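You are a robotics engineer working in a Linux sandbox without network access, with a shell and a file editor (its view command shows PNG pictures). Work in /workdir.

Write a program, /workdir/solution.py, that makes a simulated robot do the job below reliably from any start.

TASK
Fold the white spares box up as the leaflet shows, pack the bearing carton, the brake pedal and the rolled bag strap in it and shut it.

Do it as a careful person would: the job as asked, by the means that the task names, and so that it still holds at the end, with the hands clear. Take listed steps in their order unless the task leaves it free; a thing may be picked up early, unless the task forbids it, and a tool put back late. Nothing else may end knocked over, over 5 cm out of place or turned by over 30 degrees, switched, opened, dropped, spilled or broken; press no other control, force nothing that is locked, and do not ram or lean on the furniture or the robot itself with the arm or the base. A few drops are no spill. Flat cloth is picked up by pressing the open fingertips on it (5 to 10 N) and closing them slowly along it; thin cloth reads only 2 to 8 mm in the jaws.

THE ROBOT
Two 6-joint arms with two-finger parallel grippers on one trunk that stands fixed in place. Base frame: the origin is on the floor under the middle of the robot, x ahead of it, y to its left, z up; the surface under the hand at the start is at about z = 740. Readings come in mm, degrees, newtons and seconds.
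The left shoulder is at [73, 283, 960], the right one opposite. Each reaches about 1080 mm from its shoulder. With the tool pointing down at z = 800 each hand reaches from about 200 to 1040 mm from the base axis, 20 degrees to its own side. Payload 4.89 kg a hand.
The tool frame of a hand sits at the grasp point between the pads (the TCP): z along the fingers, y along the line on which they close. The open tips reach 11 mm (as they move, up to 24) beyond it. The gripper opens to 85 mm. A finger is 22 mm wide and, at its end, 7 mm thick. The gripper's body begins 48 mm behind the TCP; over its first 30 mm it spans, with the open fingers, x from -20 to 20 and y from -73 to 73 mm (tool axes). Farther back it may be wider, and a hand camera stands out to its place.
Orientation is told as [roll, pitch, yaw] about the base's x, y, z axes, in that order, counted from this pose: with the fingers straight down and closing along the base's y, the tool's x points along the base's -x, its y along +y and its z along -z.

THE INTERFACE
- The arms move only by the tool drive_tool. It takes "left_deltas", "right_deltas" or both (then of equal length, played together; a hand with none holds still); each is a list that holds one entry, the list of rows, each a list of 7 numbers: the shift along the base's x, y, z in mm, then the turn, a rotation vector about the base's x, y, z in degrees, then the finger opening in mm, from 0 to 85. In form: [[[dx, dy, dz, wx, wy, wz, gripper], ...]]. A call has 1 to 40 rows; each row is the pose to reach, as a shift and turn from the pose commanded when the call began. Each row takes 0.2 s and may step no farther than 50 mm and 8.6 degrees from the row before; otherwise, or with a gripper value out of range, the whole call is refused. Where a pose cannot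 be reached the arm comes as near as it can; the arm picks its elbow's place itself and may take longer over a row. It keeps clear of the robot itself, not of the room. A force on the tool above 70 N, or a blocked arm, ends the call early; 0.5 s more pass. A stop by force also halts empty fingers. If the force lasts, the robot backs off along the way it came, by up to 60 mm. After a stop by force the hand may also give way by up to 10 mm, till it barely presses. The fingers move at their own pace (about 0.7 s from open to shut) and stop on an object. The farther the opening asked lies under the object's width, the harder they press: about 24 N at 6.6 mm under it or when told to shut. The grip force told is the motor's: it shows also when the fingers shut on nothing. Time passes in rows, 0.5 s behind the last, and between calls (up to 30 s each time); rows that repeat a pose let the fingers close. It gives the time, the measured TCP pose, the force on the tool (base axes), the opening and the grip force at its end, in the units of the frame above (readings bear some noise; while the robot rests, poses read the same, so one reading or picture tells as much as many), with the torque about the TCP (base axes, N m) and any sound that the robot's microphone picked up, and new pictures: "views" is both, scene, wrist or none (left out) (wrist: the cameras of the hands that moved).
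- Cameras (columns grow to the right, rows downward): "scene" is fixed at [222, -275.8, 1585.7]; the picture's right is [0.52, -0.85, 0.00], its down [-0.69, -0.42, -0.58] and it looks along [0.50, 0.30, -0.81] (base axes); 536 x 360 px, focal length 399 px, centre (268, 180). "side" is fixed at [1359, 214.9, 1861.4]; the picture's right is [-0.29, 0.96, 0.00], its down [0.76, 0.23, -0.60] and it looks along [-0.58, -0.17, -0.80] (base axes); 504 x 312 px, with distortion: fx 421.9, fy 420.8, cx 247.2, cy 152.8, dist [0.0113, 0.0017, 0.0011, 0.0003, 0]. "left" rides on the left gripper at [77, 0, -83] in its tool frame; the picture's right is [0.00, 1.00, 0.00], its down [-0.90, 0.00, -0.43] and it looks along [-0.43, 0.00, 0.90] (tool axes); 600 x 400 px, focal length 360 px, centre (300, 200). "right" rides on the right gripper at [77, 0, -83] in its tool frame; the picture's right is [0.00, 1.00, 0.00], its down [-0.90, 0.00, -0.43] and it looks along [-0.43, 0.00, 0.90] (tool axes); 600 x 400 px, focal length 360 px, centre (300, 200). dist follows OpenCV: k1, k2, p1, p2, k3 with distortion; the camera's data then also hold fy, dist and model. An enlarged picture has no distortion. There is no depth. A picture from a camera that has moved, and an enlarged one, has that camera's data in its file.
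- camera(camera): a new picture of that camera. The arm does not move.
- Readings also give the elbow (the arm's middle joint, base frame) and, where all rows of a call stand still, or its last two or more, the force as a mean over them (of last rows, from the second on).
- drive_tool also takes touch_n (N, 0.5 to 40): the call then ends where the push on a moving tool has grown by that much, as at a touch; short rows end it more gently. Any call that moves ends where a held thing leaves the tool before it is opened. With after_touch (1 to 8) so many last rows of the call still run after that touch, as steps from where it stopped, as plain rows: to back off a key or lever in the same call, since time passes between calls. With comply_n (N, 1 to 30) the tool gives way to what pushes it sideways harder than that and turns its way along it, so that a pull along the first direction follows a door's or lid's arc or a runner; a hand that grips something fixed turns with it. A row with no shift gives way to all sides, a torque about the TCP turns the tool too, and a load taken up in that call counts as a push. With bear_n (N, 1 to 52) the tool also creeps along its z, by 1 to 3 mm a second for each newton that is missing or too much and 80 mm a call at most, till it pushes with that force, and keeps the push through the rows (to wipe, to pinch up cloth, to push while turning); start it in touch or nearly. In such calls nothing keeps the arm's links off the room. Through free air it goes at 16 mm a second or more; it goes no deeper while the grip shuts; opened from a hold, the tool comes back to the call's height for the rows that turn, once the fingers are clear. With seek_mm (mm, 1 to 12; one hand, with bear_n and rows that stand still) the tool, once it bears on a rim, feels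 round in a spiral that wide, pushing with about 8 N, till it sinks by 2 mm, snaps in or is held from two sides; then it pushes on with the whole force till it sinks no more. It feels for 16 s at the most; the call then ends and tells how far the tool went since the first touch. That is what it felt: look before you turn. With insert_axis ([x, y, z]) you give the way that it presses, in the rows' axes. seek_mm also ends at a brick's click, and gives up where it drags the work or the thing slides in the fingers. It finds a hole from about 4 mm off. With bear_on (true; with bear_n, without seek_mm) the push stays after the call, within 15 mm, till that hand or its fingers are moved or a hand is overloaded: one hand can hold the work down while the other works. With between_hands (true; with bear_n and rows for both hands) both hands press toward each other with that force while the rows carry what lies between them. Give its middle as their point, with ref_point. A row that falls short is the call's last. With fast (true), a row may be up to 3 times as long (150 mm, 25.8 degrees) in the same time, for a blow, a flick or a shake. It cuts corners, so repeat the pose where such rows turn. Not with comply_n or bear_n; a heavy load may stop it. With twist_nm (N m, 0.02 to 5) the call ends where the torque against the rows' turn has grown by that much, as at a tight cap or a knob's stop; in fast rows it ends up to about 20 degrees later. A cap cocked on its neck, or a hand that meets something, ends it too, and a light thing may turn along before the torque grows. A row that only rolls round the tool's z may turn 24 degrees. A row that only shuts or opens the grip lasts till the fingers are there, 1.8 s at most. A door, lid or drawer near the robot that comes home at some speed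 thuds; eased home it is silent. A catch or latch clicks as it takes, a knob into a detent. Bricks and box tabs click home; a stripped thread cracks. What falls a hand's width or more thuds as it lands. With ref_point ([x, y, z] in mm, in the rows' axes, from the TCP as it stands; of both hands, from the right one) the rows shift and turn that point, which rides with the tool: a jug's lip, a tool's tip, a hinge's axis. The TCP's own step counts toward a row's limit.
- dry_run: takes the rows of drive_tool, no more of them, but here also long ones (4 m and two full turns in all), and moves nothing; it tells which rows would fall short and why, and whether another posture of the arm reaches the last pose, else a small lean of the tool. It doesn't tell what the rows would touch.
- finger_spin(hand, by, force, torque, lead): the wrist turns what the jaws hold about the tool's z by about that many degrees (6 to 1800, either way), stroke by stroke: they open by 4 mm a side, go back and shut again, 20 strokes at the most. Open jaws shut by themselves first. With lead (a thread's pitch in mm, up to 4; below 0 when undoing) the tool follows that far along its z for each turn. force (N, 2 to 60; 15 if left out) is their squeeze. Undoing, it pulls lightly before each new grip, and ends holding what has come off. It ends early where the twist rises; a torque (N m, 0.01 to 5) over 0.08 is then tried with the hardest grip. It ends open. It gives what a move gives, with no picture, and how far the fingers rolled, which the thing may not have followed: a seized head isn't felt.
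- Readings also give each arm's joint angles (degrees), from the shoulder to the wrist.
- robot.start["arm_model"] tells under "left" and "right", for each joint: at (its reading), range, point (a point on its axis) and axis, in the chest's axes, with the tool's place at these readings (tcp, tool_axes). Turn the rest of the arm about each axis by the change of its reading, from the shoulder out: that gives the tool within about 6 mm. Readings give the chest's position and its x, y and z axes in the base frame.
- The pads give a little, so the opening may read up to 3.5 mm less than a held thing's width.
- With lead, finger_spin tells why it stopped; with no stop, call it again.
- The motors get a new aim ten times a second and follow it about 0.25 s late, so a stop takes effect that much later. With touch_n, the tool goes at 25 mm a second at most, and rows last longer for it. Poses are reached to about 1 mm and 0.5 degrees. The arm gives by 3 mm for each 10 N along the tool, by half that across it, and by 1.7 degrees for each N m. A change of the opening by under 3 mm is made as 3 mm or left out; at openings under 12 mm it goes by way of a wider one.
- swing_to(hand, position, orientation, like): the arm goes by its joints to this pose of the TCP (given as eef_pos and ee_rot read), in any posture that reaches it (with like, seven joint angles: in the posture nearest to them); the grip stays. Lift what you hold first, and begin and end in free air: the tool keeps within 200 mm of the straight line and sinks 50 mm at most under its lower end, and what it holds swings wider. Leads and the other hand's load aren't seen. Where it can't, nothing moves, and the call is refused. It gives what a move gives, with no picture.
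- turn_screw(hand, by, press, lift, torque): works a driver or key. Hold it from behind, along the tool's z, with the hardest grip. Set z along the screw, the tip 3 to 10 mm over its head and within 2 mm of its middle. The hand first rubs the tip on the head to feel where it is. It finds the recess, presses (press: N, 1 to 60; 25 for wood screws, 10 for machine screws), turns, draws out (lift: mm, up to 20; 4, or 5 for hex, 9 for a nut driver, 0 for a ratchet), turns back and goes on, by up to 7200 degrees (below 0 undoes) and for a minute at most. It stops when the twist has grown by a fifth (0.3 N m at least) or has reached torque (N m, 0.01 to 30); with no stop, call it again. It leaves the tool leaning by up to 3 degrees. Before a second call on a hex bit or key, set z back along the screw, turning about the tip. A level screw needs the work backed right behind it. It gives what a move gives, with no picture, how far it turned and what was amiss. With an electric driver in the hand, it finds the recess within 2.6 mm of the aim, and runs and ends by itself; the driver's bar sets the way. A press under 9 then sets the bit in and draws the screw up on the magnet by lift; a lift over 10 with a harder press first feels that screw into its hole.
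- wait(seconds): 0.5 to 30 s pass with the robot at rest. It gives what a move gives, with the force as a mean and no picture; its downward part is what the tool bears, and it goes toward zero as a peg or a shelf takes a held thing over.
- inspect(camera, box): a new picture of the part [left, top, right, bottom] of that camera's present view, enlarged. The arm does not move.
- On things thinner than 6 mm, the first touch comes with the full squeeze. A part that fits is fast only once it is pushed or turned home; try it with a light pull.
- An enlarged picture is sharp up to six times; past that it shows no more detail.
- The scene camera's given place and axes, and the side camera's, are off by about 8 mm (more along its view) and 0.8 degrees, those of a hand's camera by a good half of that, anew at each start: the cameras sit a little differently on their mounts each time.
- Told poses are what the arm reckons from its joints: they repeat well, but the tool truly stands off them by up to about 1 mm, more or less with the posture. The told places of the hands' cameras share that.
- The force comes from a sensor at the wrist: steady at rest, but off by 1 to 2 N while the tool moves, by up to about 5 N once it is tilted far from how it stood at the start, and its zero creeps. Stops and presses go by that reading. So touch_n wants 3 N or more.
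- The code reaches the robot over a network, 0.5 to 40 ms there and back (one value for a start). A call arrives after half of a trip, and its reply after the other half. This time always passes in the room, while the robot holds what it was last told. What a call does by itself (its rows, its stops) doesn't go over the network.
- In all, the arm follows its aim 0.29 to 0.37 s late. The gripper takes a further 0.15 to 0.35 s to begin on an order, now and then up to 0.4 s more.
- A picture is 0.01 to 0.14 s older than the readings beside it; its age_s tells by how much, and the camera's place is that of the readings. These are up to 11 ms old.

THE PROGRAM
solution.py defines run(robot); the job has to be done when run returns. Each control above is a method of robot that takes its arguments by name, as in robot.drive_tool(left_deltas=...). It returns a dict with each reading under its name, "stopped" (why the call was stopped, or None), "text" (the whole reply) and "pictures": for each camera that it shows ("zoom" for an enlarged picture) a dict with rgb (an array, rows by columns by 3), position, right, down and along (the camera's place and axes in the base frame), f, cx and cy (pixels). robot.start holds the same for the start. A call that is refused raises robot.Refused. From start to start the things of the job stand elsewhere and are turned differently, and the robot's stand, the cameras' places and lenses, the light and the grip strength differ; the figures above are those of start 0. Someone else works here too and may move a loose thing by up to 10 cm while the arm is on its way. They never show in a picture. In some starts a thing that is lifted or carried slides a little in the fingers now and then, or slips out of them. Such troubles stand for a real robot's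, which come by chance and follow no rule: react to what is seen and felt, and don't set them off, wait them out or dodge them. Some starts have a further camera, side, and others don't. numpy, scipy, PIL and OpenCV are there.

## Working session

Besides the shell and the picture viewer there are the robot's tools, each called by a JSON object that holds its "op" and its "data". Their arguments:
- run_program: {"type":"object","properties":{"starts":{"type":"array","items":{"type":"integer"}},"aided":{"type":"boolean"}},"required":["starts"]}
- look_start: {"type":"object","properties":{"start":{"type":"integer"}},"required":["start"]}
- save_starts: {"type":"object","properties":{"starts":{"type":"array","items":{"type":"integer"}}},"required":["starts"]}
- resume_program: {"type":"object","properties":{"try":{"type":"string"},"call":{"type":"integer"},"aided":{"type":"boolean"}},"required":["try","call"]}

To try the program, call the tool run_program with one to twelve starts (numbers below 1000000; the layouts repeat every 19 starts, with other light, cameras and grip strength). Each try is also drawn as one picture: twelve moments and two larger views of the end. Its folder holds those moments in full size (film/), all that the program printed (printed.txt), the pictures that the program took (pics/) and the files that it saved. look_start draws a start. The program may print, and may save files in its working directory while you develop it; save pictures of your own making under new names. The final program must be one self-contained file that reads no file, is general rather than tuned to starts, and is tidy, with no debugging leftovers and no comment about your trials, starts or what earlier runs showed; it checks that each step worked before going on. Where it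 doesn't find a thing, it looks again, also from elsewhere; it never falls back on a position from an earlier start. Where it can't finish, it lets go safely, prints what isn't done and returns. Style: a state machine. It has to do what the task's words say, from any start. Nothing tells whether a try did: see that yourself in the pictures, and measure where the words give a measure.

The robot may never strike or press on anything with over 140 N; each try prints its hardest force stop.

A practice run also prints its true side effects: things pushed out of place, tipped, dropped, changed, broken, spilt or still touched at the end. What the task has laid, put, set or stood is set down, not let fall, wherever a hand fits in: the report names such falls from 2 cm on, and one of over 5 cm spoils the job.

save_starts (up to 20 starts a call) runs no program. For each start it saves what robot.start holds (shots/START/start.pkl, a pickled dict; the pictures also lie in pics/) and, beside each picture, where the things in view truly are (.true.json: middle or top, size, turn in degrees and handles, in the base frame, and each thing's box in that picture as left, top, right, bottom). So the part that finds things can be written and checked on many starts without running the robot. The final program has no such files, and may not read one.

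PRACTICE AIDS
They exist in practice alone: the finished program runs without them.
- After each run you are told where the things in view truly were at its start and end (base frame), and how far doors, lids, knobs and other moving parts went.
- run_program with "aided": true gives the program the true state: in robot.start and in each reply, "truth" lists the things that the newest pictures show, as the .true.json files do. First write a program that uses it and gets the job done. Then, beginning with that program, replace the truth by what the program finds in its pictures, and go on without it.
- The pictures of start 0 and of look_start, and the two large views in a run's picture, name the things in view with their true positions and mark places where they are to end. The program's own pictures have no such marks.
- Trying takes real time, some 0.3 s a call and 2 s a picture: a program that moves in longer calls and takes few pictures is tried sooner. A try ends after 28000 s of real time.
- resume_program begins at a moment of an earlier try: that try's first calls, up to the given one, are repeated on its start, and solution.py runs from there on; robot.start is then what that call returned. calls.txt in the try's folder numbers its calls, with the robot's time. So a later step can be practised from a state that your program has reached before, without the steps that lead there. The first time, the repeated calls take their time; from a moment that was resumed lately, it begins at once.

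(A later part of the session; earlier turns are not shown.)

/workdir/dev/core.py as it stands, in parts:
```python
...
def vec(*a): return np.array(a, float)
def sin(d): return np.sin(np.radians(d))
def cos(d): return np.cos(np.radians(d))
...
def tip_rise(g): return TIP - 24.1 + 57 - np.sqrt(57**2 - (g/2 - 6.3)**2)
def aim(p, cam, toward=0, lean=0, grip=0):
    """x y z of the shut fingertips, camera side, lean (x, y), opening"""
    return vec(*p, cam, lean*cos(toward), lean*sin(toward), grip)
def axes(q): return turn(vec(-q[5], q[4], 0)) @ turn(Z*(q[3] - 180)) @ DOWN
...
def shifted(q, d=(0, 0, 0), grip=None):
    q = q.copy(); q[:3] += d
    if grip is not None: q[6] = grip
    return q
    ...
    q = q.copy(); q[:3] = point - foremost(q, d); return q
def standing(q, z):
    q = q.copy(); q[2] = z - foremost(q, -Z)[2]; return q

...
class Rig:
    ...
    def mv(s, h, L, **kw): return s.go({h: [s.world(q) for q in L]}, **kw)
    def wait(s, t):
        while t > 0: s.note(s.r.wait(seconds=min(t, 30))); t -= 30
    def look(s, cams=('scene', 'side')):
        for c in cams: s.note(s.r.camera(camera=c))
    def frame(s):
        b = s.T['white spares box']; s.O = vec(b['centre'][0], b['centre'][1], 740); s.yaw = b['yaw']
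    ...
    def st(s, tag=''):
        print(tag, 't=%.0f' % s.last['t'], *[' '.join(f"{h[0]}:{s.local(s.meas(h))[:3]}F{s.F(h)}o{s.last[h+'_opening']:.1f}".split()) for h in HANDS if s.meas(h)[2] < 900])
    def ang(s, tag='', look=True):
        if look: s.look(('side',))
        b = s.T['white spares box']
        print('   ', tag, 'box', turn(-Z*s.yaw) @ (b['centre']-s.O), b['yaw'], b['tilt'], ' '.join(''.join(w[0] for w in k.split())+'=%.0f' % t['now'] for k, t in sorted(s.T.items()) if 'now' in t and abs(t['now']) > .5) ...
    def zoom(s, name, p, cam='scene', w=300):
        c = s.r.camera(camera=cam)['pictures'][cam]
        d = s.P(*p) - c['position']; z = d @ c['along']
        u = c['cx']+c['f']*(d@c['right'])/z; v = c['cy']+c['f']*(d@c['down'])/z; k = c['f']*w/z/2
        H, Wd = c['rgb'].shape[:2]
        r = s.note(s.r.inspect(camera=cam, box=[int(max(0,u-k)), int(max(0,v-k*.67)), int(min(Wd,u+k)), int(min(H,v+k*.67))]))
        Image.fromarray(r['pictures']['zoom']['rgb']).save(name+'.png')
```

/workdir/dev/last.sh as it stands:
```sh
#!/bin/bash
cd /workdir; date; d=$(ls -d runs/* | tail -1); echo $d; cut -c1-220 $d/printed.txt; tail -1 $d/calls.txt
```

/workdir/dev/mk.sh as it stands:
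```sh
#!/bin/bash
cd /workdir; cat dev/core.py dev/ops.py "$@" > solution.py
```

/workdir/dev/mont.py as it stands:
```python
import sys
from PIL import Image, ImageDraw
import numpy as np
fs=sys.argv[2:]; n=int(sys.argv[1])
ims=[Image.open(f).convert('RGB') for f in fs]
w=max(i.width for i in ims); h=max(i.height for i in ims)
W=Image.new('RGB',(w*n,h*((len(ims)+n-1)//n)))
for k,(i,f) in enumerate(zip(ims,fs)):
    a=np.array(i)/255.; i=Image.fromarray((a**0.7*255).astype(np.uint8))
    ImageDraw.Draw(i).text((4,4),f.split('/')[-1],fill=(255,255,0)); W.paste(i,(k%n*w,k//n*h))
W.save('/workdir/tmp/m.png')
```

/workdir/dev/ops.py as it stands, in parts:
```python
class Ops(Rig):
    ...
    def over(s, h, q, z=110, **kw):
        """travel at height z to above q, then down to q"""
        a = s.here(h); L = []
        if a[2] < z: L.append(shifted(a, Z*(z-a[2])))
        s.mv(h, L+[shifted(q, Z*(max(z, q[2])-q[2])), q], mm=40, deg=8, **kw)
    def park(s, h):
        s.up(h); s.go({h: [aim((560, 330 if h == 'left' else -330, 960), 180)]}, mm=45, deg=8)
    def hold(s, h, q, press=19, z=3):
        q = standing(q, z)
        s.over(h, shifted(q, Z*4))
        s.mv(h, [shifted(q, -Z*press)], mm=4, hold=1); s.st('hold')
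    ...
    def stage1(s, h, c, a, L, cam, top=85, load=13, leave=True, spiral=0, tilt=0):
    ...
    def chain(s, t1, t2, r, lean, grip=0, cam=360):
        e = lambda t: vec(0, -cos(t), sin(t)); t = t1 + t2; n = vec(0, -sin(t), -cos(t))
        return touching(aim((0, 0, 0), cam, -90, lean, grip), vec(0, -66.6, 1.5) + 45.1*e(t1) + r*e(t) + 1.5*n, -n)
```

View /workdir/tmp/leaflet.png

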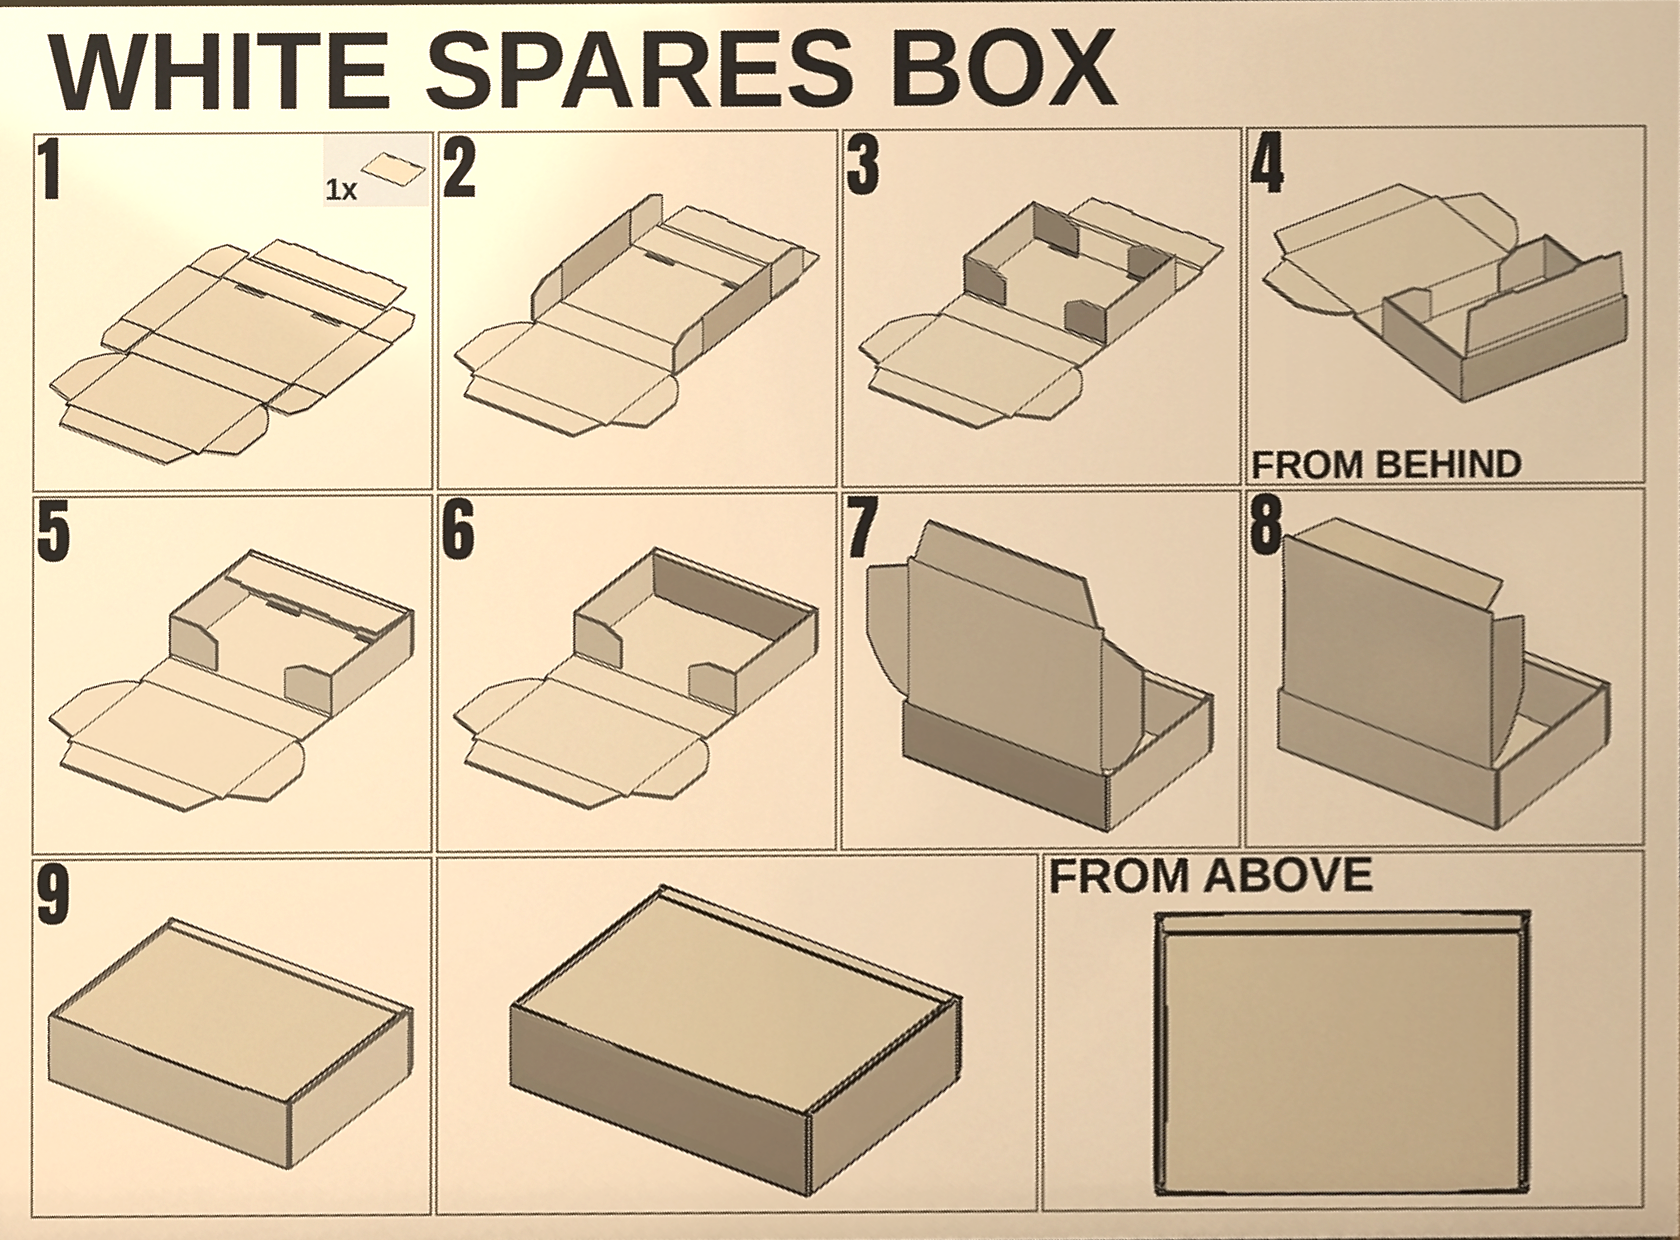

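```bash
cd /workdir && dev/last.sh; cut -c1-200 runs/016_start1/printed.txt; ls runs/020_start1 runs/020_start1/film
```

```text
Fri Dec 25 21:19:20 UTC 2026
runs/020_start1
hold t=300 l:[ 0.3 -76.4 6.3]F[ -8.1 -11. 48.2]o0.0 r:[ 40.1 -230.2 80.8]F[0.6 0. 0.1]o0.0
r=43.0 t=305 l:[ 0.5 -75.8 6.2]F[-5.2 -7.6 47. ]o0.0 r:[ 0.1 -165.7 0. ]F[ 0.1 -13.4 3.6]o0.0
lifted t=308 l:[ 0.6 -75. 6. ]F[-4.9 -6.5 46.4]o0.0 r:[ 0.2 -139. 41.6]F[ 2.6 -8.9 6.3]o0.0
    stage1 box [1.3 1.8 2. ] -81.0 1 bw=-1 fw=1 iw=-1 lbe=80 lfe=77 ls=81 rbe=78 rfe=78 rs=80 wt=19
    rest box [1.3 1.8 2. ] -81.0 1 bw=-1 fw=1 iw=-1 lbe=80 lfe=77 ls=81 rbe=78 rfe=78 rs=80 wt=19
     box [0.3 2.  2. ] -81.0 0 iw=-1 lbe=80 lfe=77 ls=81 rbe=78 rfe=78 rs=80 wt=19
30 t=321 l:[ 0.8 35. 6.3]F[-4. 6.7 39.9]o0.0 r:[ -0.2 -123. 42.9]F[-0. -4.1 0.8]o0.0
     box [1.1 6.9 1. ] -82.0 0 fw=5 iw=12 lbe=80 lfe=77 ls=81 rbe=78 rfe=78 rs=80 wt=58
60 t=324 l:[ 0.8 35. 6.3]F[-3.8 6.9 40.1]o0.0 r:[ 0.4 -92.5 64.4]F[ 0.1 -3.4 -0.4]o0.0
     box [1.1 6.9 1. ] -82.0 0 fw=30 iw=10 lbe=80 lfe=77 ls=81 rbe=78 rfe=78 rs=80 wt=66
90 t=326 l:[ 0.9 34.8 6.3]F[-3.6 6.7 39.4]o0.0 r:[ 0.1 -52.1 72.6]F[-0.3 -2.7 1.1]o0.0
     box [1.1 6.9 1. ] -82.0 0 fw=62 iw=9 lbe=80 lfe=82 ls=78 rbe=78 rfe=82 rs=78 wt=67
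open t=340 l:[ 0.9 34.6 6.3]F[-3.5 5.9 40.5]o0.0 r:[ -0.1 -115. 61.7]F[ 0.2 -2.1 3.7]o26.7
     box [1.1 6.9 1. ] -82.0 0 fw=23 iw=9 lbe=80 lfe=77 ls=78 rbe=78 rfe=78 rs=78 wt=73
90 t=342 l:[ 1. 34.5 6.3]F[-3.4 5.6 40.6]o0.0 r:[ 0.2 -67.8 70.8]F[-0.1 -1.8 1.6]o26.7
     box [1.1 6.9 1. ] -82.0 0 fw=63 iw=7 lbe=80 lfe=81 ls=77 rbe=78 rfe=81 rs=77 wt=69
70 t=344 l:[ 1. 34.5 6.3]F[-3.2 5.5 40.3]o0.0 r:[ 0.2 -58.4 61.4]F[ 0.3 -1.9 5.5]o27.3
     box [1.1 6.9 1. ] -82.0 0 fw=65 iw=10 lbe=80 lfe=87 ls=80 rbe=78 rfe=87 rs=80 wt=80
flat t=345 l:[ 1. 34.5 6.3]F[-3.1 5.5 40.3]o0.0 r:[ 0.2 -57. 51.2]F[ 0.8 -0.9 5.5]o26.7
     box [1.1 6.9 1. ] -82.0 0 fw=64 iw=10 lbe=80 lfe=92 ls=88 rbe=78 rfe=92 rs=88 wt=95
z38 t=346 l:[ 1. 34.4 6.3]F[-3.3 5.4 40.1]o0.0 r:[ 0. -54.3 47.8]F[ 1.6 2.3 17.5]o28.1
     box [1.1 6.9 1. ] -82.0 0 fw=64 iw=14 lbe=80 lfe=91 ls=90 rbe=78 rfe=91 rs=90 wt=96
z26 t=348 l:[ 1.2 34.3 6.5]F[-2.8 6.5 38.5]o0.0 r:[ 0.1 -52.1 45.3]F[ 4.8 2.3 39. ]o30.0
     box [1.1 6.9 1. ] -82.0 0 fw=64 iw=26 lbe=80 lfe=90 ls=90 rbe=78 rfe=90 rs=90 wt=88
z14 t=351 l:[ 1.2 34.2 6.5]F[-3.4 5.7 40.4]o0.0 r:[ -0.8 -57.8 29.5]F[ 0.2 -8.7 29.3]o53.7
     box [1.1 6.9 1. ] -82.0 0 fw=65 iw=19 lbe=80 lfe=93 ls=90 rbe=78 rfe=93 rs=90 wt=92
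18 t=352 l:[ 1.2 34.3 6.5]F[-3.3 5.2 40.5]o0.0 r:[ -1. -58.5 19.9]F[-1.7 2.1 11.4]o65.6
     box [1.1 6.9 1. ] -82.0 0 fw=64 iw=17 lbe=80 lfe=88 ls=90 rbe=78 rfe=88 rs=90 wt=94
shut t=354 l:[ 1.2 34.2 6.5]F[-3.2 5.5 40.2]o0.0 r:[ -0.7 -62.4 20.3]F[-0.5 -0.8 11.8]o64.5
     box [1.1 6.9 1. ] -82.0 0 fw=59 iw=17 lbe=80 lfe=88 ls=90 rbe=78 rfe=88 rs=90 wt=95
open t=355 l:[ 1.2 34.2 6.5]F[-3.3 5.5 39.7]o0.0 r:[ -1. -60.3 19.7]F[-1.4 -9. 12.2]o65.1
     box [1.1 6.9 1. ] -82.0 0 fw=62 iw=14 lbe=80 lfe=92 ls=90 rbe=78 rfe=92 rs=90 wt=97
126 354.9 s inspect
hold t=297 l:[-0.1 25.4 5.8]F[-7.4 -9.7 35.3]o0.0 r:[ 62.3 -93.1 79.3]F[-0.1 -0.7 -0.3]o0.0
r=39.4 t=303 l:[ 0.3 27.4 5.7]F[-5.2 -3.9 33.2]o0.0 r:[ 0.4 -164.2 -0.1]F[ 1.9 -12.9 4.5]o0.0
lifted t=305 l:[ 0.5 28.5 5.8]F[-3.3 -1. 32. ]o0.0 r:[ 0.5 -148.5 33.7]F[ 1.3 -12.2 6.4]o0.0
    stage1 box [1.6 3.8 1. ] -81.0 0 iw=6 lbe=80 lfe=77 ls=81 rbe=78 rfe=78 rs=80 wt=6
    rest box [1.6 3.8 1. ] -81.0 0 iw=6 lbe=80 lfe=77 ls=81 rbe=78 rfe=78 rs=80 wt=6
30 t=312 l:[ 0.9 33.1 5.8]F[-2. 10.6 29.4]o0.0 r:[ 0.4 -122.2 41.9]F[-0.3 -5.3 1. ]o0.0
     box [1.3 7.9 1. ] -82.0 0 fw=6 iw=49 lbe=80 lfe=77 ls=81 rbe=78 rfe=78 rs=80 wt=23
60 t=315 l:[ 0.8 33. 5.8]F[-2.3 10.5 29.9]o0.0 r:[ 0.7 -91.6 64. ]F[-0. -3.8 1. ]o0.0
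     box [1.3 7.9 1. ] -82.0 0 fw=33 iw=54 lbe=80 lfe=77 ls=81 rbe=78 rfe=78 rs=80 wt=24
90 t=317 l:[ 0.8 32.8 5.8]F[-2. 10.2 30.5]o0.0 r:[ 0.6 -51.8 72. ]F[ 0.2 -2.9 2.2]o0.0
     box [1.3 7.9 1. ] -82.0 0 fw=67 iw=53 lbe=80 lfe=83 ls=78 rbe=78 rfe=83 rs=78 wt=23
open t=331 l:[ 0.7 32.2 5.8]F[-2.2 7.8 30.7]o0.0 r:[ 0.2 -114.1 59.2]F[ 0.1 -1.5 1.1]o26.7
     box [1.3 7.9 1. ] -82.0 0 fw=51 iw=34 lbe=80 lfe=78 ls=78 rbe=78 rfe=78 rs=78 wt=13
90 t=333 l:[ 0.8 32.1 5.8]F[-2. 7.8 30.9]o0.0 r:[ 0.8 -68.4 68.4]F[-0.3 -2. 0.2]o26.7
     box [1.1 6.9 1. ] -82.0 0 fw=84 iw=36 lbe=80 lfe=88 ls=76 rbe=78 rfe=88 rs=77 wt=15
flat t=335 l:[ 0.8 32. 5.8]F[-2.1 7.7 30.4]o0.0 r:[ 0.4 -53.7 55.8]F[ 0.5 2.9 14.9]o28.4
     box [1.1 6.9 1. ] -82.0 0 fw=88 iw=64 lbe=80 lfe=89 ls=77 rbe=78 rfe=89 rs=77 wt=17
z38 t=336 l:[ 0.8 31.9 5.8]F[-2.1 7.7 30.3]o0.0 r:[ 0.9 -50.9 49.9]F[ 2.1 7.6 20.4]o29.2
     box [1.1 6.9 1. ] -82.0 0 fw=88 iw=79 lbe=80 lfe=89 ls=78 rbe=78 rfe=89 rs=78 wt=16
z26 t=339 l:[ 0.7 31.6 5.6]F[-2.3 7.4 29.7]o0.0 r:[ 0.7 -49.6 43.8]F[ 3.5 8. 35.6]o29.2
     box [1.1 6.9 1. ] -82.0 0 fw=89 iw=97 lbe=80 lfe=89 ls=81 rbe=78 rfe=89 rs=81 wt=15
z14 t=341 l:[ 0.7 31.4 5.6]F[-2.1 7.6 29.7]o0.0 r:[ 0.5 -48. 36.7]F[ 2.7 8.7 45.2]o32.7
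     box [1.1 6.9 1. ] -82.0 0 fw=89 iw=107 lbe=80 lfe=89 ls=82 rbe=78 rfe=89 rs=82 wt=19
18 t=343 l:[ 0.6 31. 5.6]F[-2.5 6.7 29.4]o0.0 r:[ 0.7 -50.8 35.8]F[ 2.5 9. 43. ]o25.9
     box [0.9 5.9 1. ] -82.0 0 fw=89 iw=112 lbe=80 lfe=90 ls=85 rbe=78 rfe=90 rs=85 wt=32
shut t=345 l:[ 0.7 30.8 5.7]F[-2.5 5.2 30.6]o0.0 r:[ 0.3 -57.2 26.7]F[-0. 8.3 23.3]o9.2
     box [0.9 5.9 1. ] -82.0 0 fw=91 iw=122 lbe=80 lfe=90 ls=87 rbe=78 rfe=90 rs=87 wt=57
open t=347 l:[ 0.7 30.6 5.7]F[-3.3 4. 31.5]o0.0 r:[ 0.4 -59. 14.4]F[1.2 1.8 1.8]o30.5
     box [0.9 5.9 1. ] -82.0 0 fw=90 iw=116 lbe=80 lfe=90 ls=88 rbe=78 rfe=90 rs=88 wt=48
runs/020_start1:
c.png
calls.txt
film
film.png
pics
printed.txt
solution.py

runs/020_start1/film:
00_290s.png
01_290s.png
02_291s.png
03_291s.png
04_308s.png
05_308s.png
06_326s.png
07_326s.png
08_344s.png
09_344s.png
10_355s.png
11_355s.png
```

View /workdir/tmp/top.png

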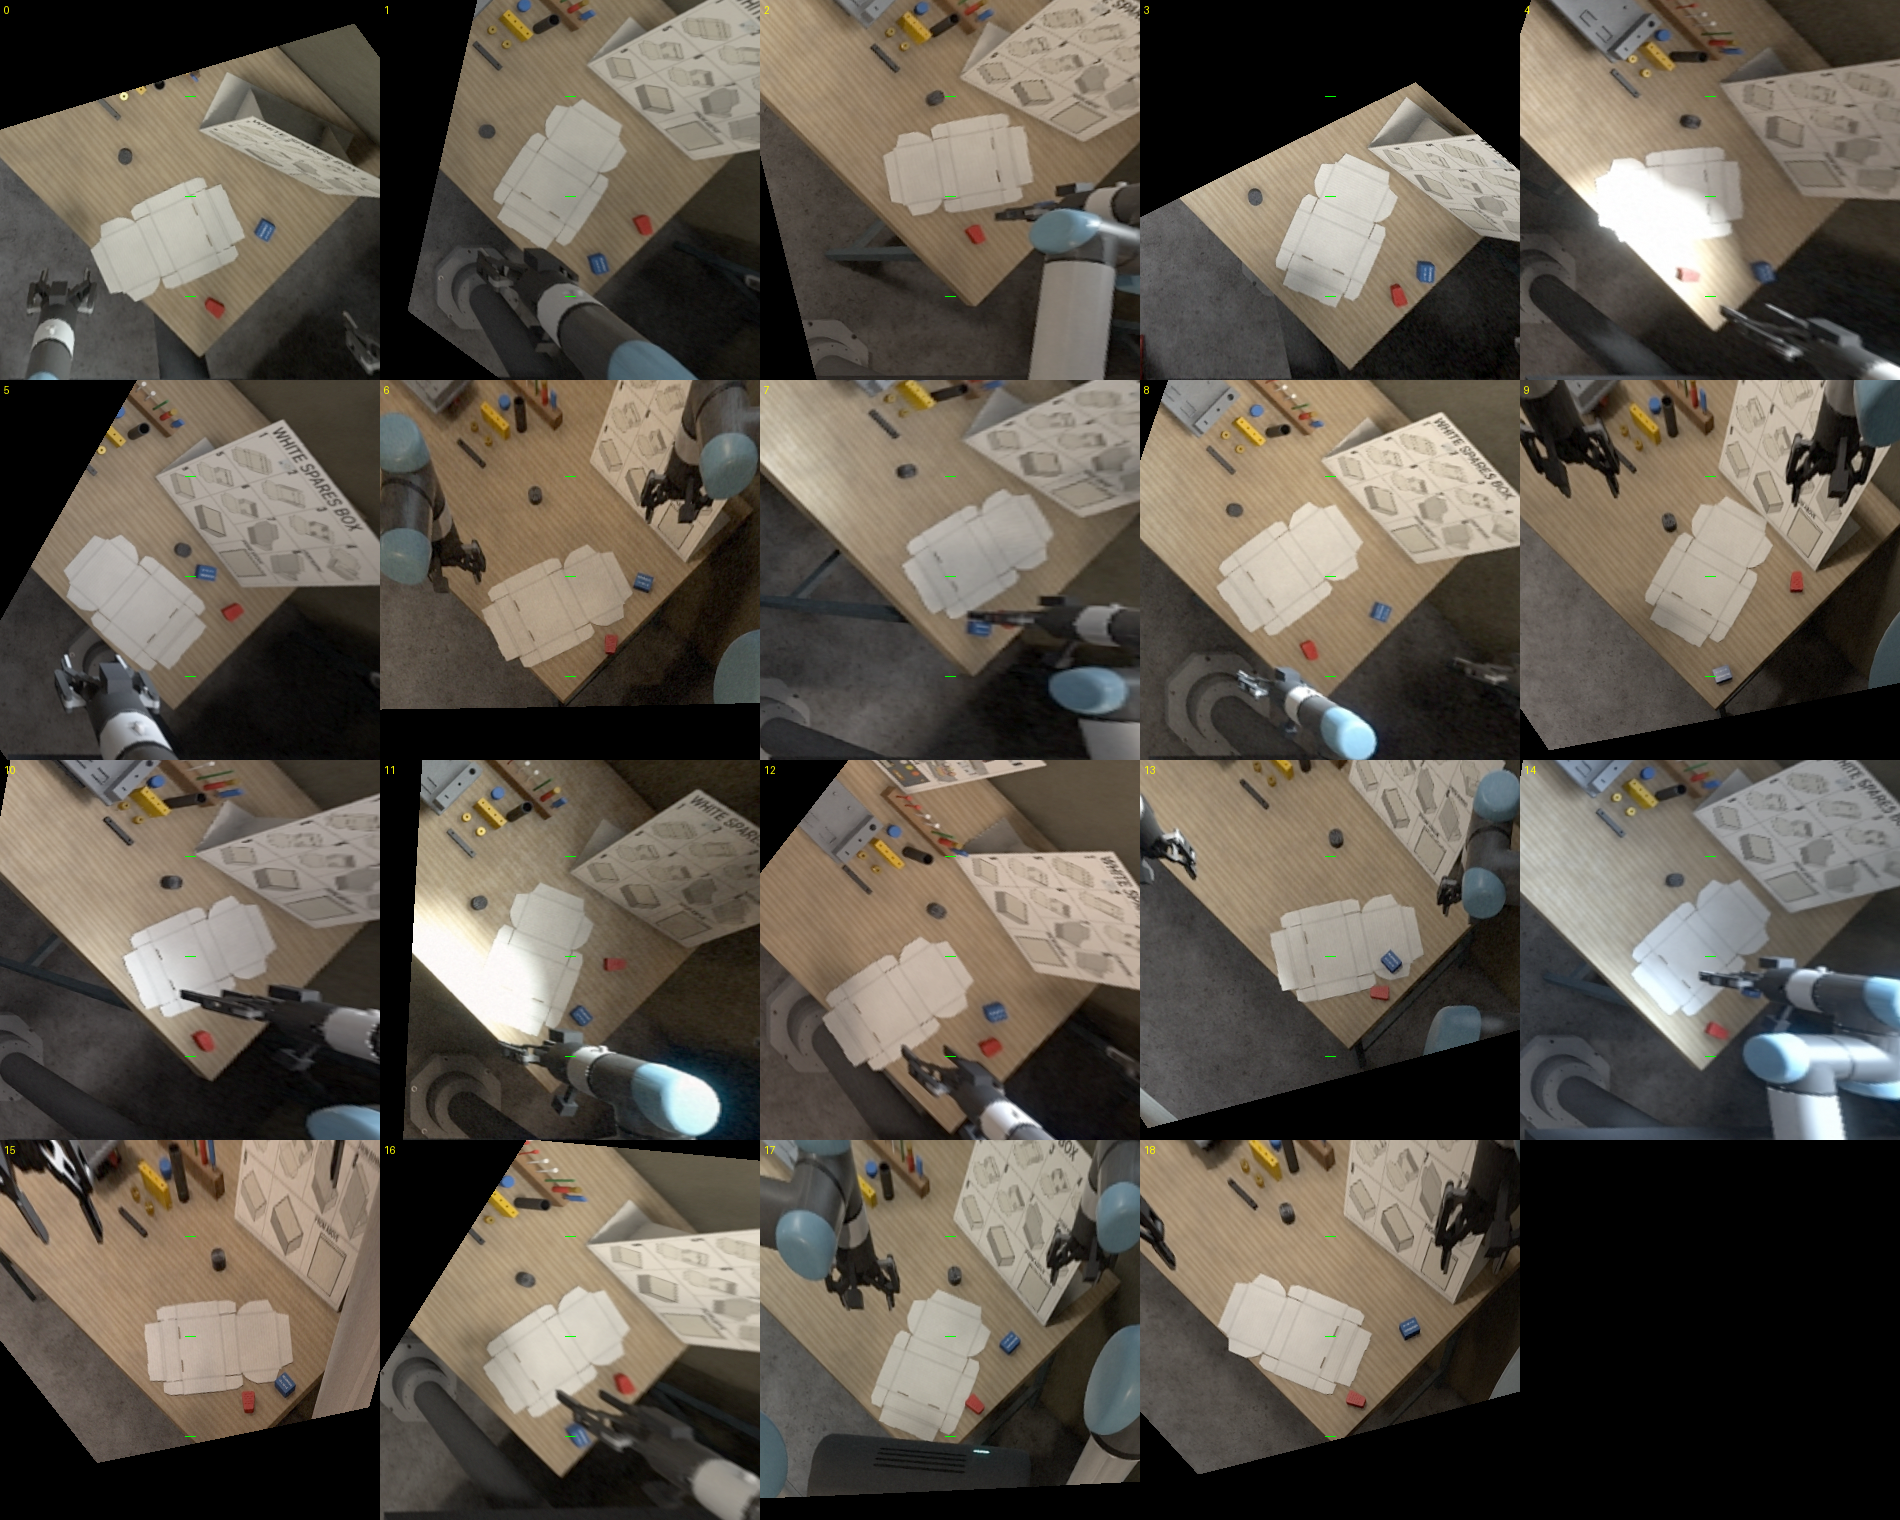

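```bash
cd /workdir && python - <<'E'
s=open('dev/core.py').read()
s=s.replace('''def standing(q, z):''','''def by_pad(q, point, d):
    """the pose that puts the tip of the pad facing along d at point"""
    R = axes(q); q = q.copy()
    q[:3] = point + R[:, 1]*np.sign(R[:, 1] @ d)*q[6]/2 + R[:, 2]*tip_rise(q[6]); return q
def standing(q, z):''')
open('dev/core.py','w').write(s)
E
cat > dev/e2.py <<'E'
def run(robot):
    s = Ops(robot); s.look(); s.frame()
    s.over('right', aim((40, -230, 80), 360), 80)
    s.hold('left', aim((0, -77, 0), 90, 90, 25), press=19)
    s.stage1('right', vec(0, -111.7, 0), -90, 50.3, 360, top=65, tilt=20)
    s.over('right', aim((0, -185, 70), 360, -90, 45, 36), 70); s.ang('rest')
    s.over('left', aim((0, 27, 40), 90, 90, 25), 40); s.ang(); s.frame()
    s.mv('left', [standing(aim((0, 27, 0), 90, 90, 25), 6), standing(aim((0, 27, 0), 90, 90, 25), -16)], mm=6, hold=1)
    H = vec(0, -66.6, 1.5)
    def scoop(t, r, lean): return by_pad(aim((0, 0, 0), 360, -90, lean, 36), H + r*vec(0, -cos(t), sin(t)), Y)
    s.mv('right', [standing(scoop(0, 110, 45), 20), standing(scoop(0, 110, 45), 1), standing(scoop(0, 86, 45), 1)], mm=8); s.st('under'); s.ang()
    s.mv('right', [scoop(t, 83-t/10, 45) for t in (10, 20, 30)], mm=6); s.st('30'); s.ang()
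    s.mv('right', [scoop(t, 83-t/10, 45-(t-30)*.55) for t in (40, 50, 60, 70)], mm=6); s.st('70'); s.ang()
    s.mv('right', [scoop(t, 83-t/10, 45-(t-30)*.55) for t in (80, 90, 100, 106)], mm=6); s.st('106'); s.ang()
    s.wait(10)
    G = 31
    s.mv('right', [scoop(80, 75, 15), scoop(60, 77, 15), scoop(45, 90, 15), shifted(scoop(45, 90, 0), vec(0, 0, 50)), aim((0, -165, 115), 360, grip=G), aim((0, -165, 52), 360, grip=G)], mm=12); s.st('open'); s.ang()
    s.mv('right', [s.chain(t, 30, 24, 0, G) for t in (50, 60, 70, 80, 90)], mm=6); s.st('90'); s.ang()
    s.mv('right', [s.chain(90, t, 24, 0, G) for t in (40, 50, 60, 70)], mm=6); s.st('70'); s.ang()
    s.mv('right', [aim((0, -58.5, 48), 360, grip=G)], mm=4); s.st('flat'); s.ang()
    for z in (38, 26, 14):
        s.mv('right', [aim((0, -58.5, z), 360, grip=G)], mm=4); s.st('z%d' % z); s.ang()
    s.mv('right', [aim((0, -61, 14), 360, grip=18)], hold=2); s.st('18'); s.ang()
    s.mv('right', [aim((0, -63.3, 14), 360, grip=0)], hold=4); s.st('shut'); s.ang()
    s.mv('right', [aim((0, -58, 14), 360, grip=36)], hold=3); s.st('open'); s.ang()
    s.zoom('c', (0, -50, 40), 'side', 250)
E
dev/mk.sh dev/e2.py && python dev/fake.py 1 615 13 -81
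```

```text
   GAP 9.0 row 10 of 11
ok 64.30000000000003
```

{"op": "resume_program", "data": {"try": "014_start1", "call": 78, "aided": true}}

```text
start 1: the program ran to its end; ended at 360 s after 48 calls; force stops 0; side effects: spares is still touched; spares front is still touched; spares inner is still touched; picture: runs/021_start1/film.png
truly, at the start (base frame, mm): white spares box middle [728.0, 69.0, 741.0], turned -124.0 degrees; bearing carton middle [509.0, -62.0, 749.0], turned -163.0 degrees; white spares box inside top [730.0, 68.0, 743.0], turned -124.0 degrees; brake pedal middle [621.0, -195.0, 748.0], turned 21.0 degrees; rolled bag strap middle [897.0, 262.0, 749.0], turned 11.0 degrees; white spares box left front ear middle [715.0, 215.0, 741.0], turned to -0.0 degrees (shut 90.0, open 0.0); white spares box right back ear middle [739.0, -75.0, 741.0], turned to 0.0 degrees (shut 90.0, open 0.0); white spares box right side middle [665.0, -26.0, 741.0], turned to 0.0 degrees (shut 90.0, open 0.0); white spares box right front ear middle [589.0, 25.0, 741.0], turned to -0.0 degrees (shut 90.0, open 0.0); white spares box inner wall middle [611.0, 147.0, 741.0], turned to 0.0 degrees (shut 90.0, open 0.0); white spares box right lid wing middle [817.0, -115.0, 741.0], turned to 0.0 degrees (shut 90.0, open 0.0); white spares box wall top middle [633.0, 133.0, 741.0], turned to -0.0 degrees (shut 90.0, open 0.0); white spares box left side middle [792.0, 164.0, 741.0], turned to 0.0 degrees (shut 90.0, open 0.0); white spares box front wall middle [654.0, 119.0, 741.0], turned to -0.0 degrees (shut 90.0, open 0.0); white spares box back wall middle [803.0, 20.0, 741.0], turned to -0.0 degrees (shut 90.0, open 0.0); white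 spares box lid middle [873.0, -27.0, 741.0], turned to -0.0 degrees (shut 90.0, open 0.0)
truly, at the end (base frame, mm): white spares box middle [620.0, 13.0, 741.0], turned -81.0 degrees; bearing carton middle [700.0, -265.0, 749.0], turned -135.0 degrees; white spares box inside top [621.0, 13.0, 743.0], turned -81.0 degrees; brake pedal middle [765.0, -309.0, 748.0], turned 45.0 degrees; rolled bag strap middle [897.0, 262.0, 749.0], turned 11.0 degrees; white spares box wall top middle [552.0, 2.0, 787.0], turned to 78.0 degrees (shut 90.0, open 0.0); white spares box inner wall middle [577.0, 6.0, 791.0], turned to 10.1 degrees (shut 90.0, open 0.0); white spares box front wall middle [551.0, 2.0, 764.0], turned to 83.8 degrees (shut 90.0, open 0.0); white spares box back wall middle [708.0, 26.0, 741.0], turned to 0.3 degrees (shut 90.0, open 0.0); white spares box left front ear middle [549.0, 67.0, 766.0], turned to 93.5 degrees (shut 90.0, open 0.0); white spares box right front ear middle [569.0, -61.0, 766.0], turned to 93.5 degrees (shut 90.0, open 0.0); white spares box right back ear middle [698.0, -45.0, 766.0], turned to 78.0 degrees (shut 90.0, open 0.0); white spares box left back ear middle [676.0, 90.0, 766.0], turned to 79.4 degrees (shut 90.0, open 0.0); white spares box right side middle [634.0, -79.0, 764.0], turned to 85.7 degrees (shut 90.0, open 0.0); white spares box left side middle [605.0, 105.0, 764.0], turned to 85.7 degrees (shut 90.0, open 0.0); white spares box lid middle [791.0, 39.0, 742.0], turned to -0.0 degrees (shut 90.0, open 0.0)
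truly, parts that move: white spares box left front ear turns from 90 (shut) to 0 (open) degrees: -0 at the start, -0 to 107.3 on the way, 93.5 at the end; white spares box right back ear turns from 90 (shut) to 0 (open) degrees: 0 at the start, 0 to 78.1 on the way, 78 at the end; white spares box right side turns from 90 (shut) to 0 (open) degrees: 0 at the start, 0 to 85.7 on the way, 85.7 at the end; white spares box right front ear turns from 90 (shut) to 0 (open) degrees: -0 at the start, -0 to 107.2 on the way, 93.5 at the end; white spares box inner wall turns from 90 (shut) to 0 (open) degrees: 0 at the start, -1 to 15 on the way, 10.1 at the end; white spares box right lid wing turns from 90 (shut) to 0 (open) degrees: 0 at the start, 0 to 0 on the way, 0 at the end; white spares box wall top turns from 90 (shut) to 0 (open) degrees: -0 at the start, -0 to 78 on the way, 78 at the end; white spares box left side turns from 90 (shut) to 0 (open) degrees: 0 at the start, 0 to 85.7 on the way, 85.7 at the end
-7.8 -11.2 45.1]o0.0 r:[ 0.5 -138.7 18.4]F[-0.1 -1.3 -0.8]o36.5
     box [0.2 1.  1. ] -81.0 0 iw=-1 lbe=80 lfe=77 ls=81 rbe=78 rfe=78 rs=80 wt=18
30 t=322 l:[-0.1 28.1 6.5]F[ -7.4 -10.3 45.3]o0.0 r:[ 0. -122.8 53.5]F[ 0.5 -1.4 -3.6]o36.5
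     box [0.2 1.  1. ] -81.0 0 fw=14 iw=5 lbe=80 lfe=77 ls=81 rbe=78 rfe=78 rs=80 wt=31
70 t=325 l:[ 0.1 28.5 6.5]F[-6.6 -9. 44.4]o0.0 r:[ 0.1 -76.2 80.4]F[ 0.6 -3.5 0.6]o36.7
     box [0.2 1.  1. ] -81.0 0 fw=47 iw=8 lbe=80 lfe=78 ls=80 rbe=78 rfe=78 rs=80 wt=40
   GAP 4.0 row 10 of 11
106 t=328 l:[ 0.1 28.7 6.4]F[-5.8 -8.8 44.5]o0.0 r:[ 0.4 -28.8 73.6]F[-1.2 -2.1 3.4]o36.5
     box [0.2 1.  1. ] -81.0 0 fw=83 iw=9 lbe=80 lfe=88 ls=78 rbe=78 rfe=88 rs=78 wt=42
open t=344 l:[ 0.6 29.4 6.4]F[-4.9 -7.4 44.7]o0.0 r:[ 0.5 -164.7 52.7]F[-0. -0.3 0.5]o30.5
     box [0.3 2.  1. ] -81.0 0 fw=47 iw=2 lbe=80 lfe=77 ls=78 rbe=78 rfe=78 rs=78 wt=21
90 t=348 l:[ 0.8 29.6 6.4]F[-4.8 -6.7 43.7]o0.0 r:[ -0.2 -83. 62.2]F[-0.8 -2.5 1.2]o30.0
     box [0.3 2.  1. ] -81.0 0 fw=89 iw=2 lbe=80 lfe=92 ls=76 rbe=78 rfe=92 rs=77 wt=24
70 t=350 l:[ 0.8 29.6 6.4]F[-4.8 -6.6 43.9]o0.0 r:[ 0.5 -65.3 59.5]F[ 0.1 -2. 6. ]o30.8
     box [0.3 2.  1. ] -81.0 0 fw=93 iw=7 lbe=80 lfe=103 ls=77 rbe=78 rfe=103 rs=77 wt=41
flat t=351 l:[ 0.8 29.6 6.4]F[-4.5 -6.6 43.8]o0.0 r:[ 0.3 -56. 52.9]F[ 0.3 -0. 8.3]o32.1
     box [0.3 2.  1. ] -81.0 0 fw=94 iw=10 lbe=80 lfe=107 ls=78 rbe=78 rfe=107 rs=78 wt=49
z38 t=352 l:[ 0.8 29.7 6.4]F[-4.7 -6.7 43.6]o0.0 r:[ -0.1 -56.6 43.1]F[0.3 0.6 8.2]o33.2
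     box [0.3 2.  1. ] -81.0 0 fw=86 iw=10 lbe=80 lfe=98 ls=81 rbe=78 rfe=98 rs=81 wt=65
z26 t=354 l:[ 0.8 29.7 6.4]F[-4.3 -5.6 43.6]o0.0 r:[ -0.1 -56.8 31.9]F[-2.4 -0.7 10.9]o35.6
     box [0.3 2.  1. ] -81.0 0 fw=86 iw=9 lbe=80 lfe=95 ls=82 rbe=78 rfe=95 rs=82 wt=63
z14 t=355 l:[ 0.8 29.7 6.4]F[-4.2 -5.2 43. ]o0.0 r:[ -0.2 -55.4 26.7]F[-0.6 -1. 24. ]o38.3
     box [0.3 2.  1. ] -81.0 0 fw=86 iw=12 lbe=80 lfe=96 ls=83 rbe=78 rfe=96 rs=83 wt=66
18 t=357 l:[ 0.8 29.8 6.4]F[-4.1 -5.4 42.7]o0.0 r:[ -0.1 -58.3 25.1]F[-0.1 -1.7 22.1]o39.2
     box [0.3 2.  1. ] -81.0 0 fw=82 iw=12 lbe=80 lfe=91 ls=84 rbe=78 rfe=91 rs=84 wt=71
shut t=358 l:[ 0.9 29.8 6.4]F[-4.3 -5.4 42.8]o0.0 r:[ -0.2 -61.5 24.4]F[ 0.3 -2.9 21. ]o38.9
     box [0.3 2.  1. ] -81.0 0 fw=78 iw=12 lbe=79 lfe=88 ls=85 rbe=78 rfe=88 rs=85 wt=75
open t=360 l:[ 0.8 29.8 6.6]F[-3.9 -5.5 43.5]o0.0 r:[ 0.1 -56.4 19.9]F[-1.9 -0.8 10.7]o40.8
     box [0.5 3.  1. ] -81.0 0 fw=84 iw=10 lbe=79 lfe=94 ls=86 rbe=78 rfe=94 rs=86 wt=78
```

```bash
cd /workdir && python dev/mont.py 2 runs/021_start1/c.png runs/021_start1/film/10*.png runs/021_start1/film/11*.png runs/021_start1/film/09*.png; ls runs/021_start1/pics | tail -5
```

```text
150_side.png
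151_side.json
151_side.png
152_zoom.json
152_zoom.png
```

View /workdir/tmp/m.png

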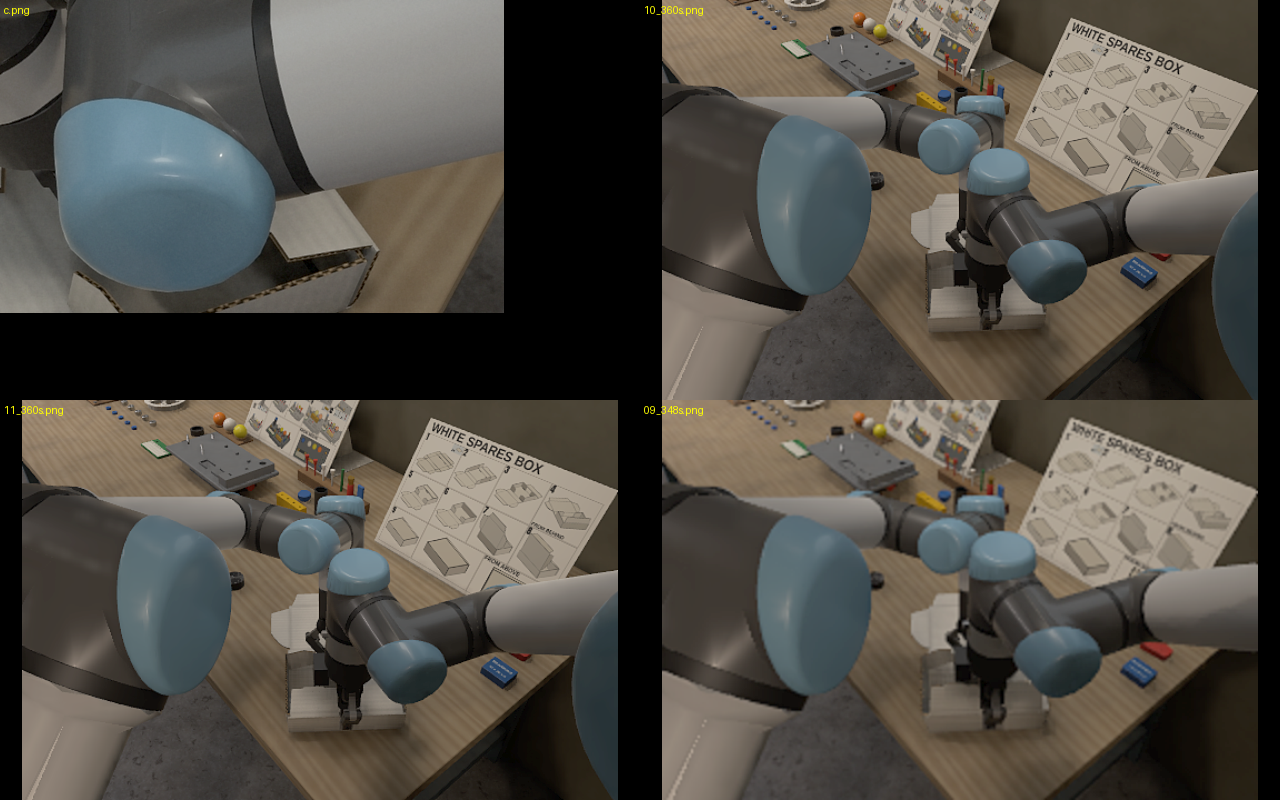

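```bash
cd /workdir
grep -n "" runs/021_start1/calls.txt | sed -n 79,110p | cut -c1-80; grep -n "t=" runs/021_start1/printed.txt | cut -c1-40
cat > dev/e3.py <<'E'
def run(robot):
    s = Ops(robot); s.look(); s.frame()
    s.mv('left', [standing(aim((0, 27, 0), 90, 90, 25), 6), standing(aim((0, 27, 0), 90, 90, 25), -16)], mm=6, hold=1)
    H = vec(0, -66.6, 1.5)
    def push(t, r): return by_pad(aim((0, 0, 0), 360, -90, 50, 40), H + r*vec(0, -cos(t), sin(t)), -Y)
    def vee(wt, iw, r, za):
        e = lambda t: vec(0, sin(t), cos(t)); t = wt + iw
        B = H + 45.1*Z + 6.6*e(wt) + r*e(t) + 1.5*e(t - 90); A = vec(0, -68.1, za); d = B - A
        return by_pad(aim((0, 0, 0), 360, -90, np.degrees(np.arctan2(d[2], d[1])), np.linalg.norm(d)), B, -Y)
    s.mv('right', [shifted(push(40, 100), Z*20), push(45, 90), push(50, 70)], mm=12); s.st('open'); s.ang()
    s.mv('right', [push(t, 68) for t in (60, 70, 80, 90, 100)], mm=6); s.st('100'); s.ang()
    s.mv('right', [vee(60, 5, 20, 28)], mm=4); s.st('60'); s.ang()
    s.mv('right', [vee(80, 10, 20, 21)], mm=4); s.st('80'); s.ang()
    s.mv('right', [vee(90, 20, 20, 20)], mm=3); s.st('90/20'); s.ang()
    s.mv('right', [vee(90, 45, 24, 20)], mm=2, deg=3); s.st('90/45'); s.ang()
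    s.mv('right', [vee(90, 70, 30, 16)], mm=2, deg=3); s.st('90/70'); s.ang()
    s.mv('right', [aim((0, -63.3, 12), 360, grip=0)], mm=2, deg=3, hold=4); s.st('shut'); s.ang()
    s.mv('right', [aim((0, -58, 12), 360, grip=36)], hold=3); s.st('open'); s.ang()
    s.park('right'); s.park('left'); s.ang()
    s.zoom('c', (0, -30, 20), 'side', 280)
E
dev/mk.sh dev/e3.py && python dev/fake.py 1 615 13 -81
```

```text
79:79 291.0 s drive_tool
80:80 291.0 s camera
81:81 291.0 s camera
82:82 293.7 s drive_tool
83:83 298.0 s drive_tool
84:84 300.0 s drive_tool
85:85 302.7 s drive_tool
86:86 303.8 s drive_tool
87:87 305.2 s drive_tool
88:88 306.0 s drive_tool
89:89 309.3 s drive_tool
90:90 310.5 s drive_tool
91:91 312.3 s drive_tool
92:92 312.3 s camera
93:93 314.2 s drive_tool
94:94 314.2 s camera
95:95 317.0 s drive_tool
96:96 320.1 s drive_tool
97:97 320.1 s camera
98:98 322.3 s drive_tool
99:99 322.3 s camera
100:100 325.4 s drive_tool
101:101 325.4 s camera
102:102 328.2 s drive_tool
103:103 328.2 s camera
104:104 338.7 s wait
105:105 344.1 s drive_tool
106:106 344.2 s camera
107:107 348.0 s drive_tool
108:108 348.0 s camera
109:109 349.7 s drive_tool
110:110 349.7 s camera
1:hold t=300 l:[ 0. -76.1 6.3]F[-9.1 -8.
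2:r=42.9 t=306 l:[ 0.5 -75.3 6.3]F[-8.1 
3:lifted t=309 l:[ 0.6 -74.8 6.2]F[-7.5 
4:    rest box [1.3 1.8 2. ] -81.0 1 bw=
5:     box [1.3 1.8 2. ] -81.0 0 iw=-1 l
6:under t=320 l:[-0.3 27.8 6.5]F[ -7.8 -
7:     box [0.2 1.  1. ] -81.0 0 iw=-1 l
8:30 t=322 l:[-0.1 28.1 6.5]F[ -7.4 -10.
9:     box [0.2 1.  1. ] -81.0 0 fw=14 i
10:70 t=325 l:[ 0.1 28.5 6.5]F[-6.6 -9. 
11:     box [0.2 1.  1. ] -81.0 0 fw=47 
13:106 t=328 l:[ 0.1 28.7 6.4]F[-5.8 -8.
14:     box [0.2 1.  1. ] -81.0 0 fw=83 
15:open t=344 l:[ 0.6 29.4 6.4]F[-4.9 -7
16:     box [0.3 2.  1. ] -81.0 0 fw=47 
17:90 t=348 l:[ 0.8 29.6 6.4]F[-4.8 -6.7
18:     box [0.3 2.  1. ] -81.0 0 fw=89 
19:70 t=350 l:[ 0.8 29.6 6.4]F[-4.8 -6.6
20:     box [0.3 2.  1. ] -81.0 0 fw=93 
21:flat t=351 l:[ 0.8 29.6 6.4]F[-4.5 -6
22:     box [0.3 2.  1. ] -81.0 0 fw=94 
23:z38 t=352 l:[ 0.8 29.7 6.4]F[-4.7 -6.
24:     box [0.3 2.  1. ] -81.0 0 fw=86 
25:z26 t=354 l:[ 0.8 29.7 6.4]F[-4.3 -5.
26:     box [0.3 2.  1. ] -81.0 0 fw=86 
27:z14 t=355 l:[ 0.8 29.7 6.4]F[-4.2 -5.
28:     box [0.3 2.  1. ] -81.0 0 fw=86 
29:18 t=357 l:[ 0.8 29.8 6.4]F[-4.1 -5.4
30:     box [0.3 2.  1. ] -81.0 0 fw=82 
31:shut t=358 l:[ 0.9 29.8 6.4]F[-4.3 -5
32:     box [0.3 2.  1. ] -81.0 0 fw=78 
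33:open t=360 l:[ 0.8 29.8 6.6]F[-3.9 -5
34:     box [0.5 3.  1. ] -81.0 0 fw=84 
ok 45.89999999999999
```

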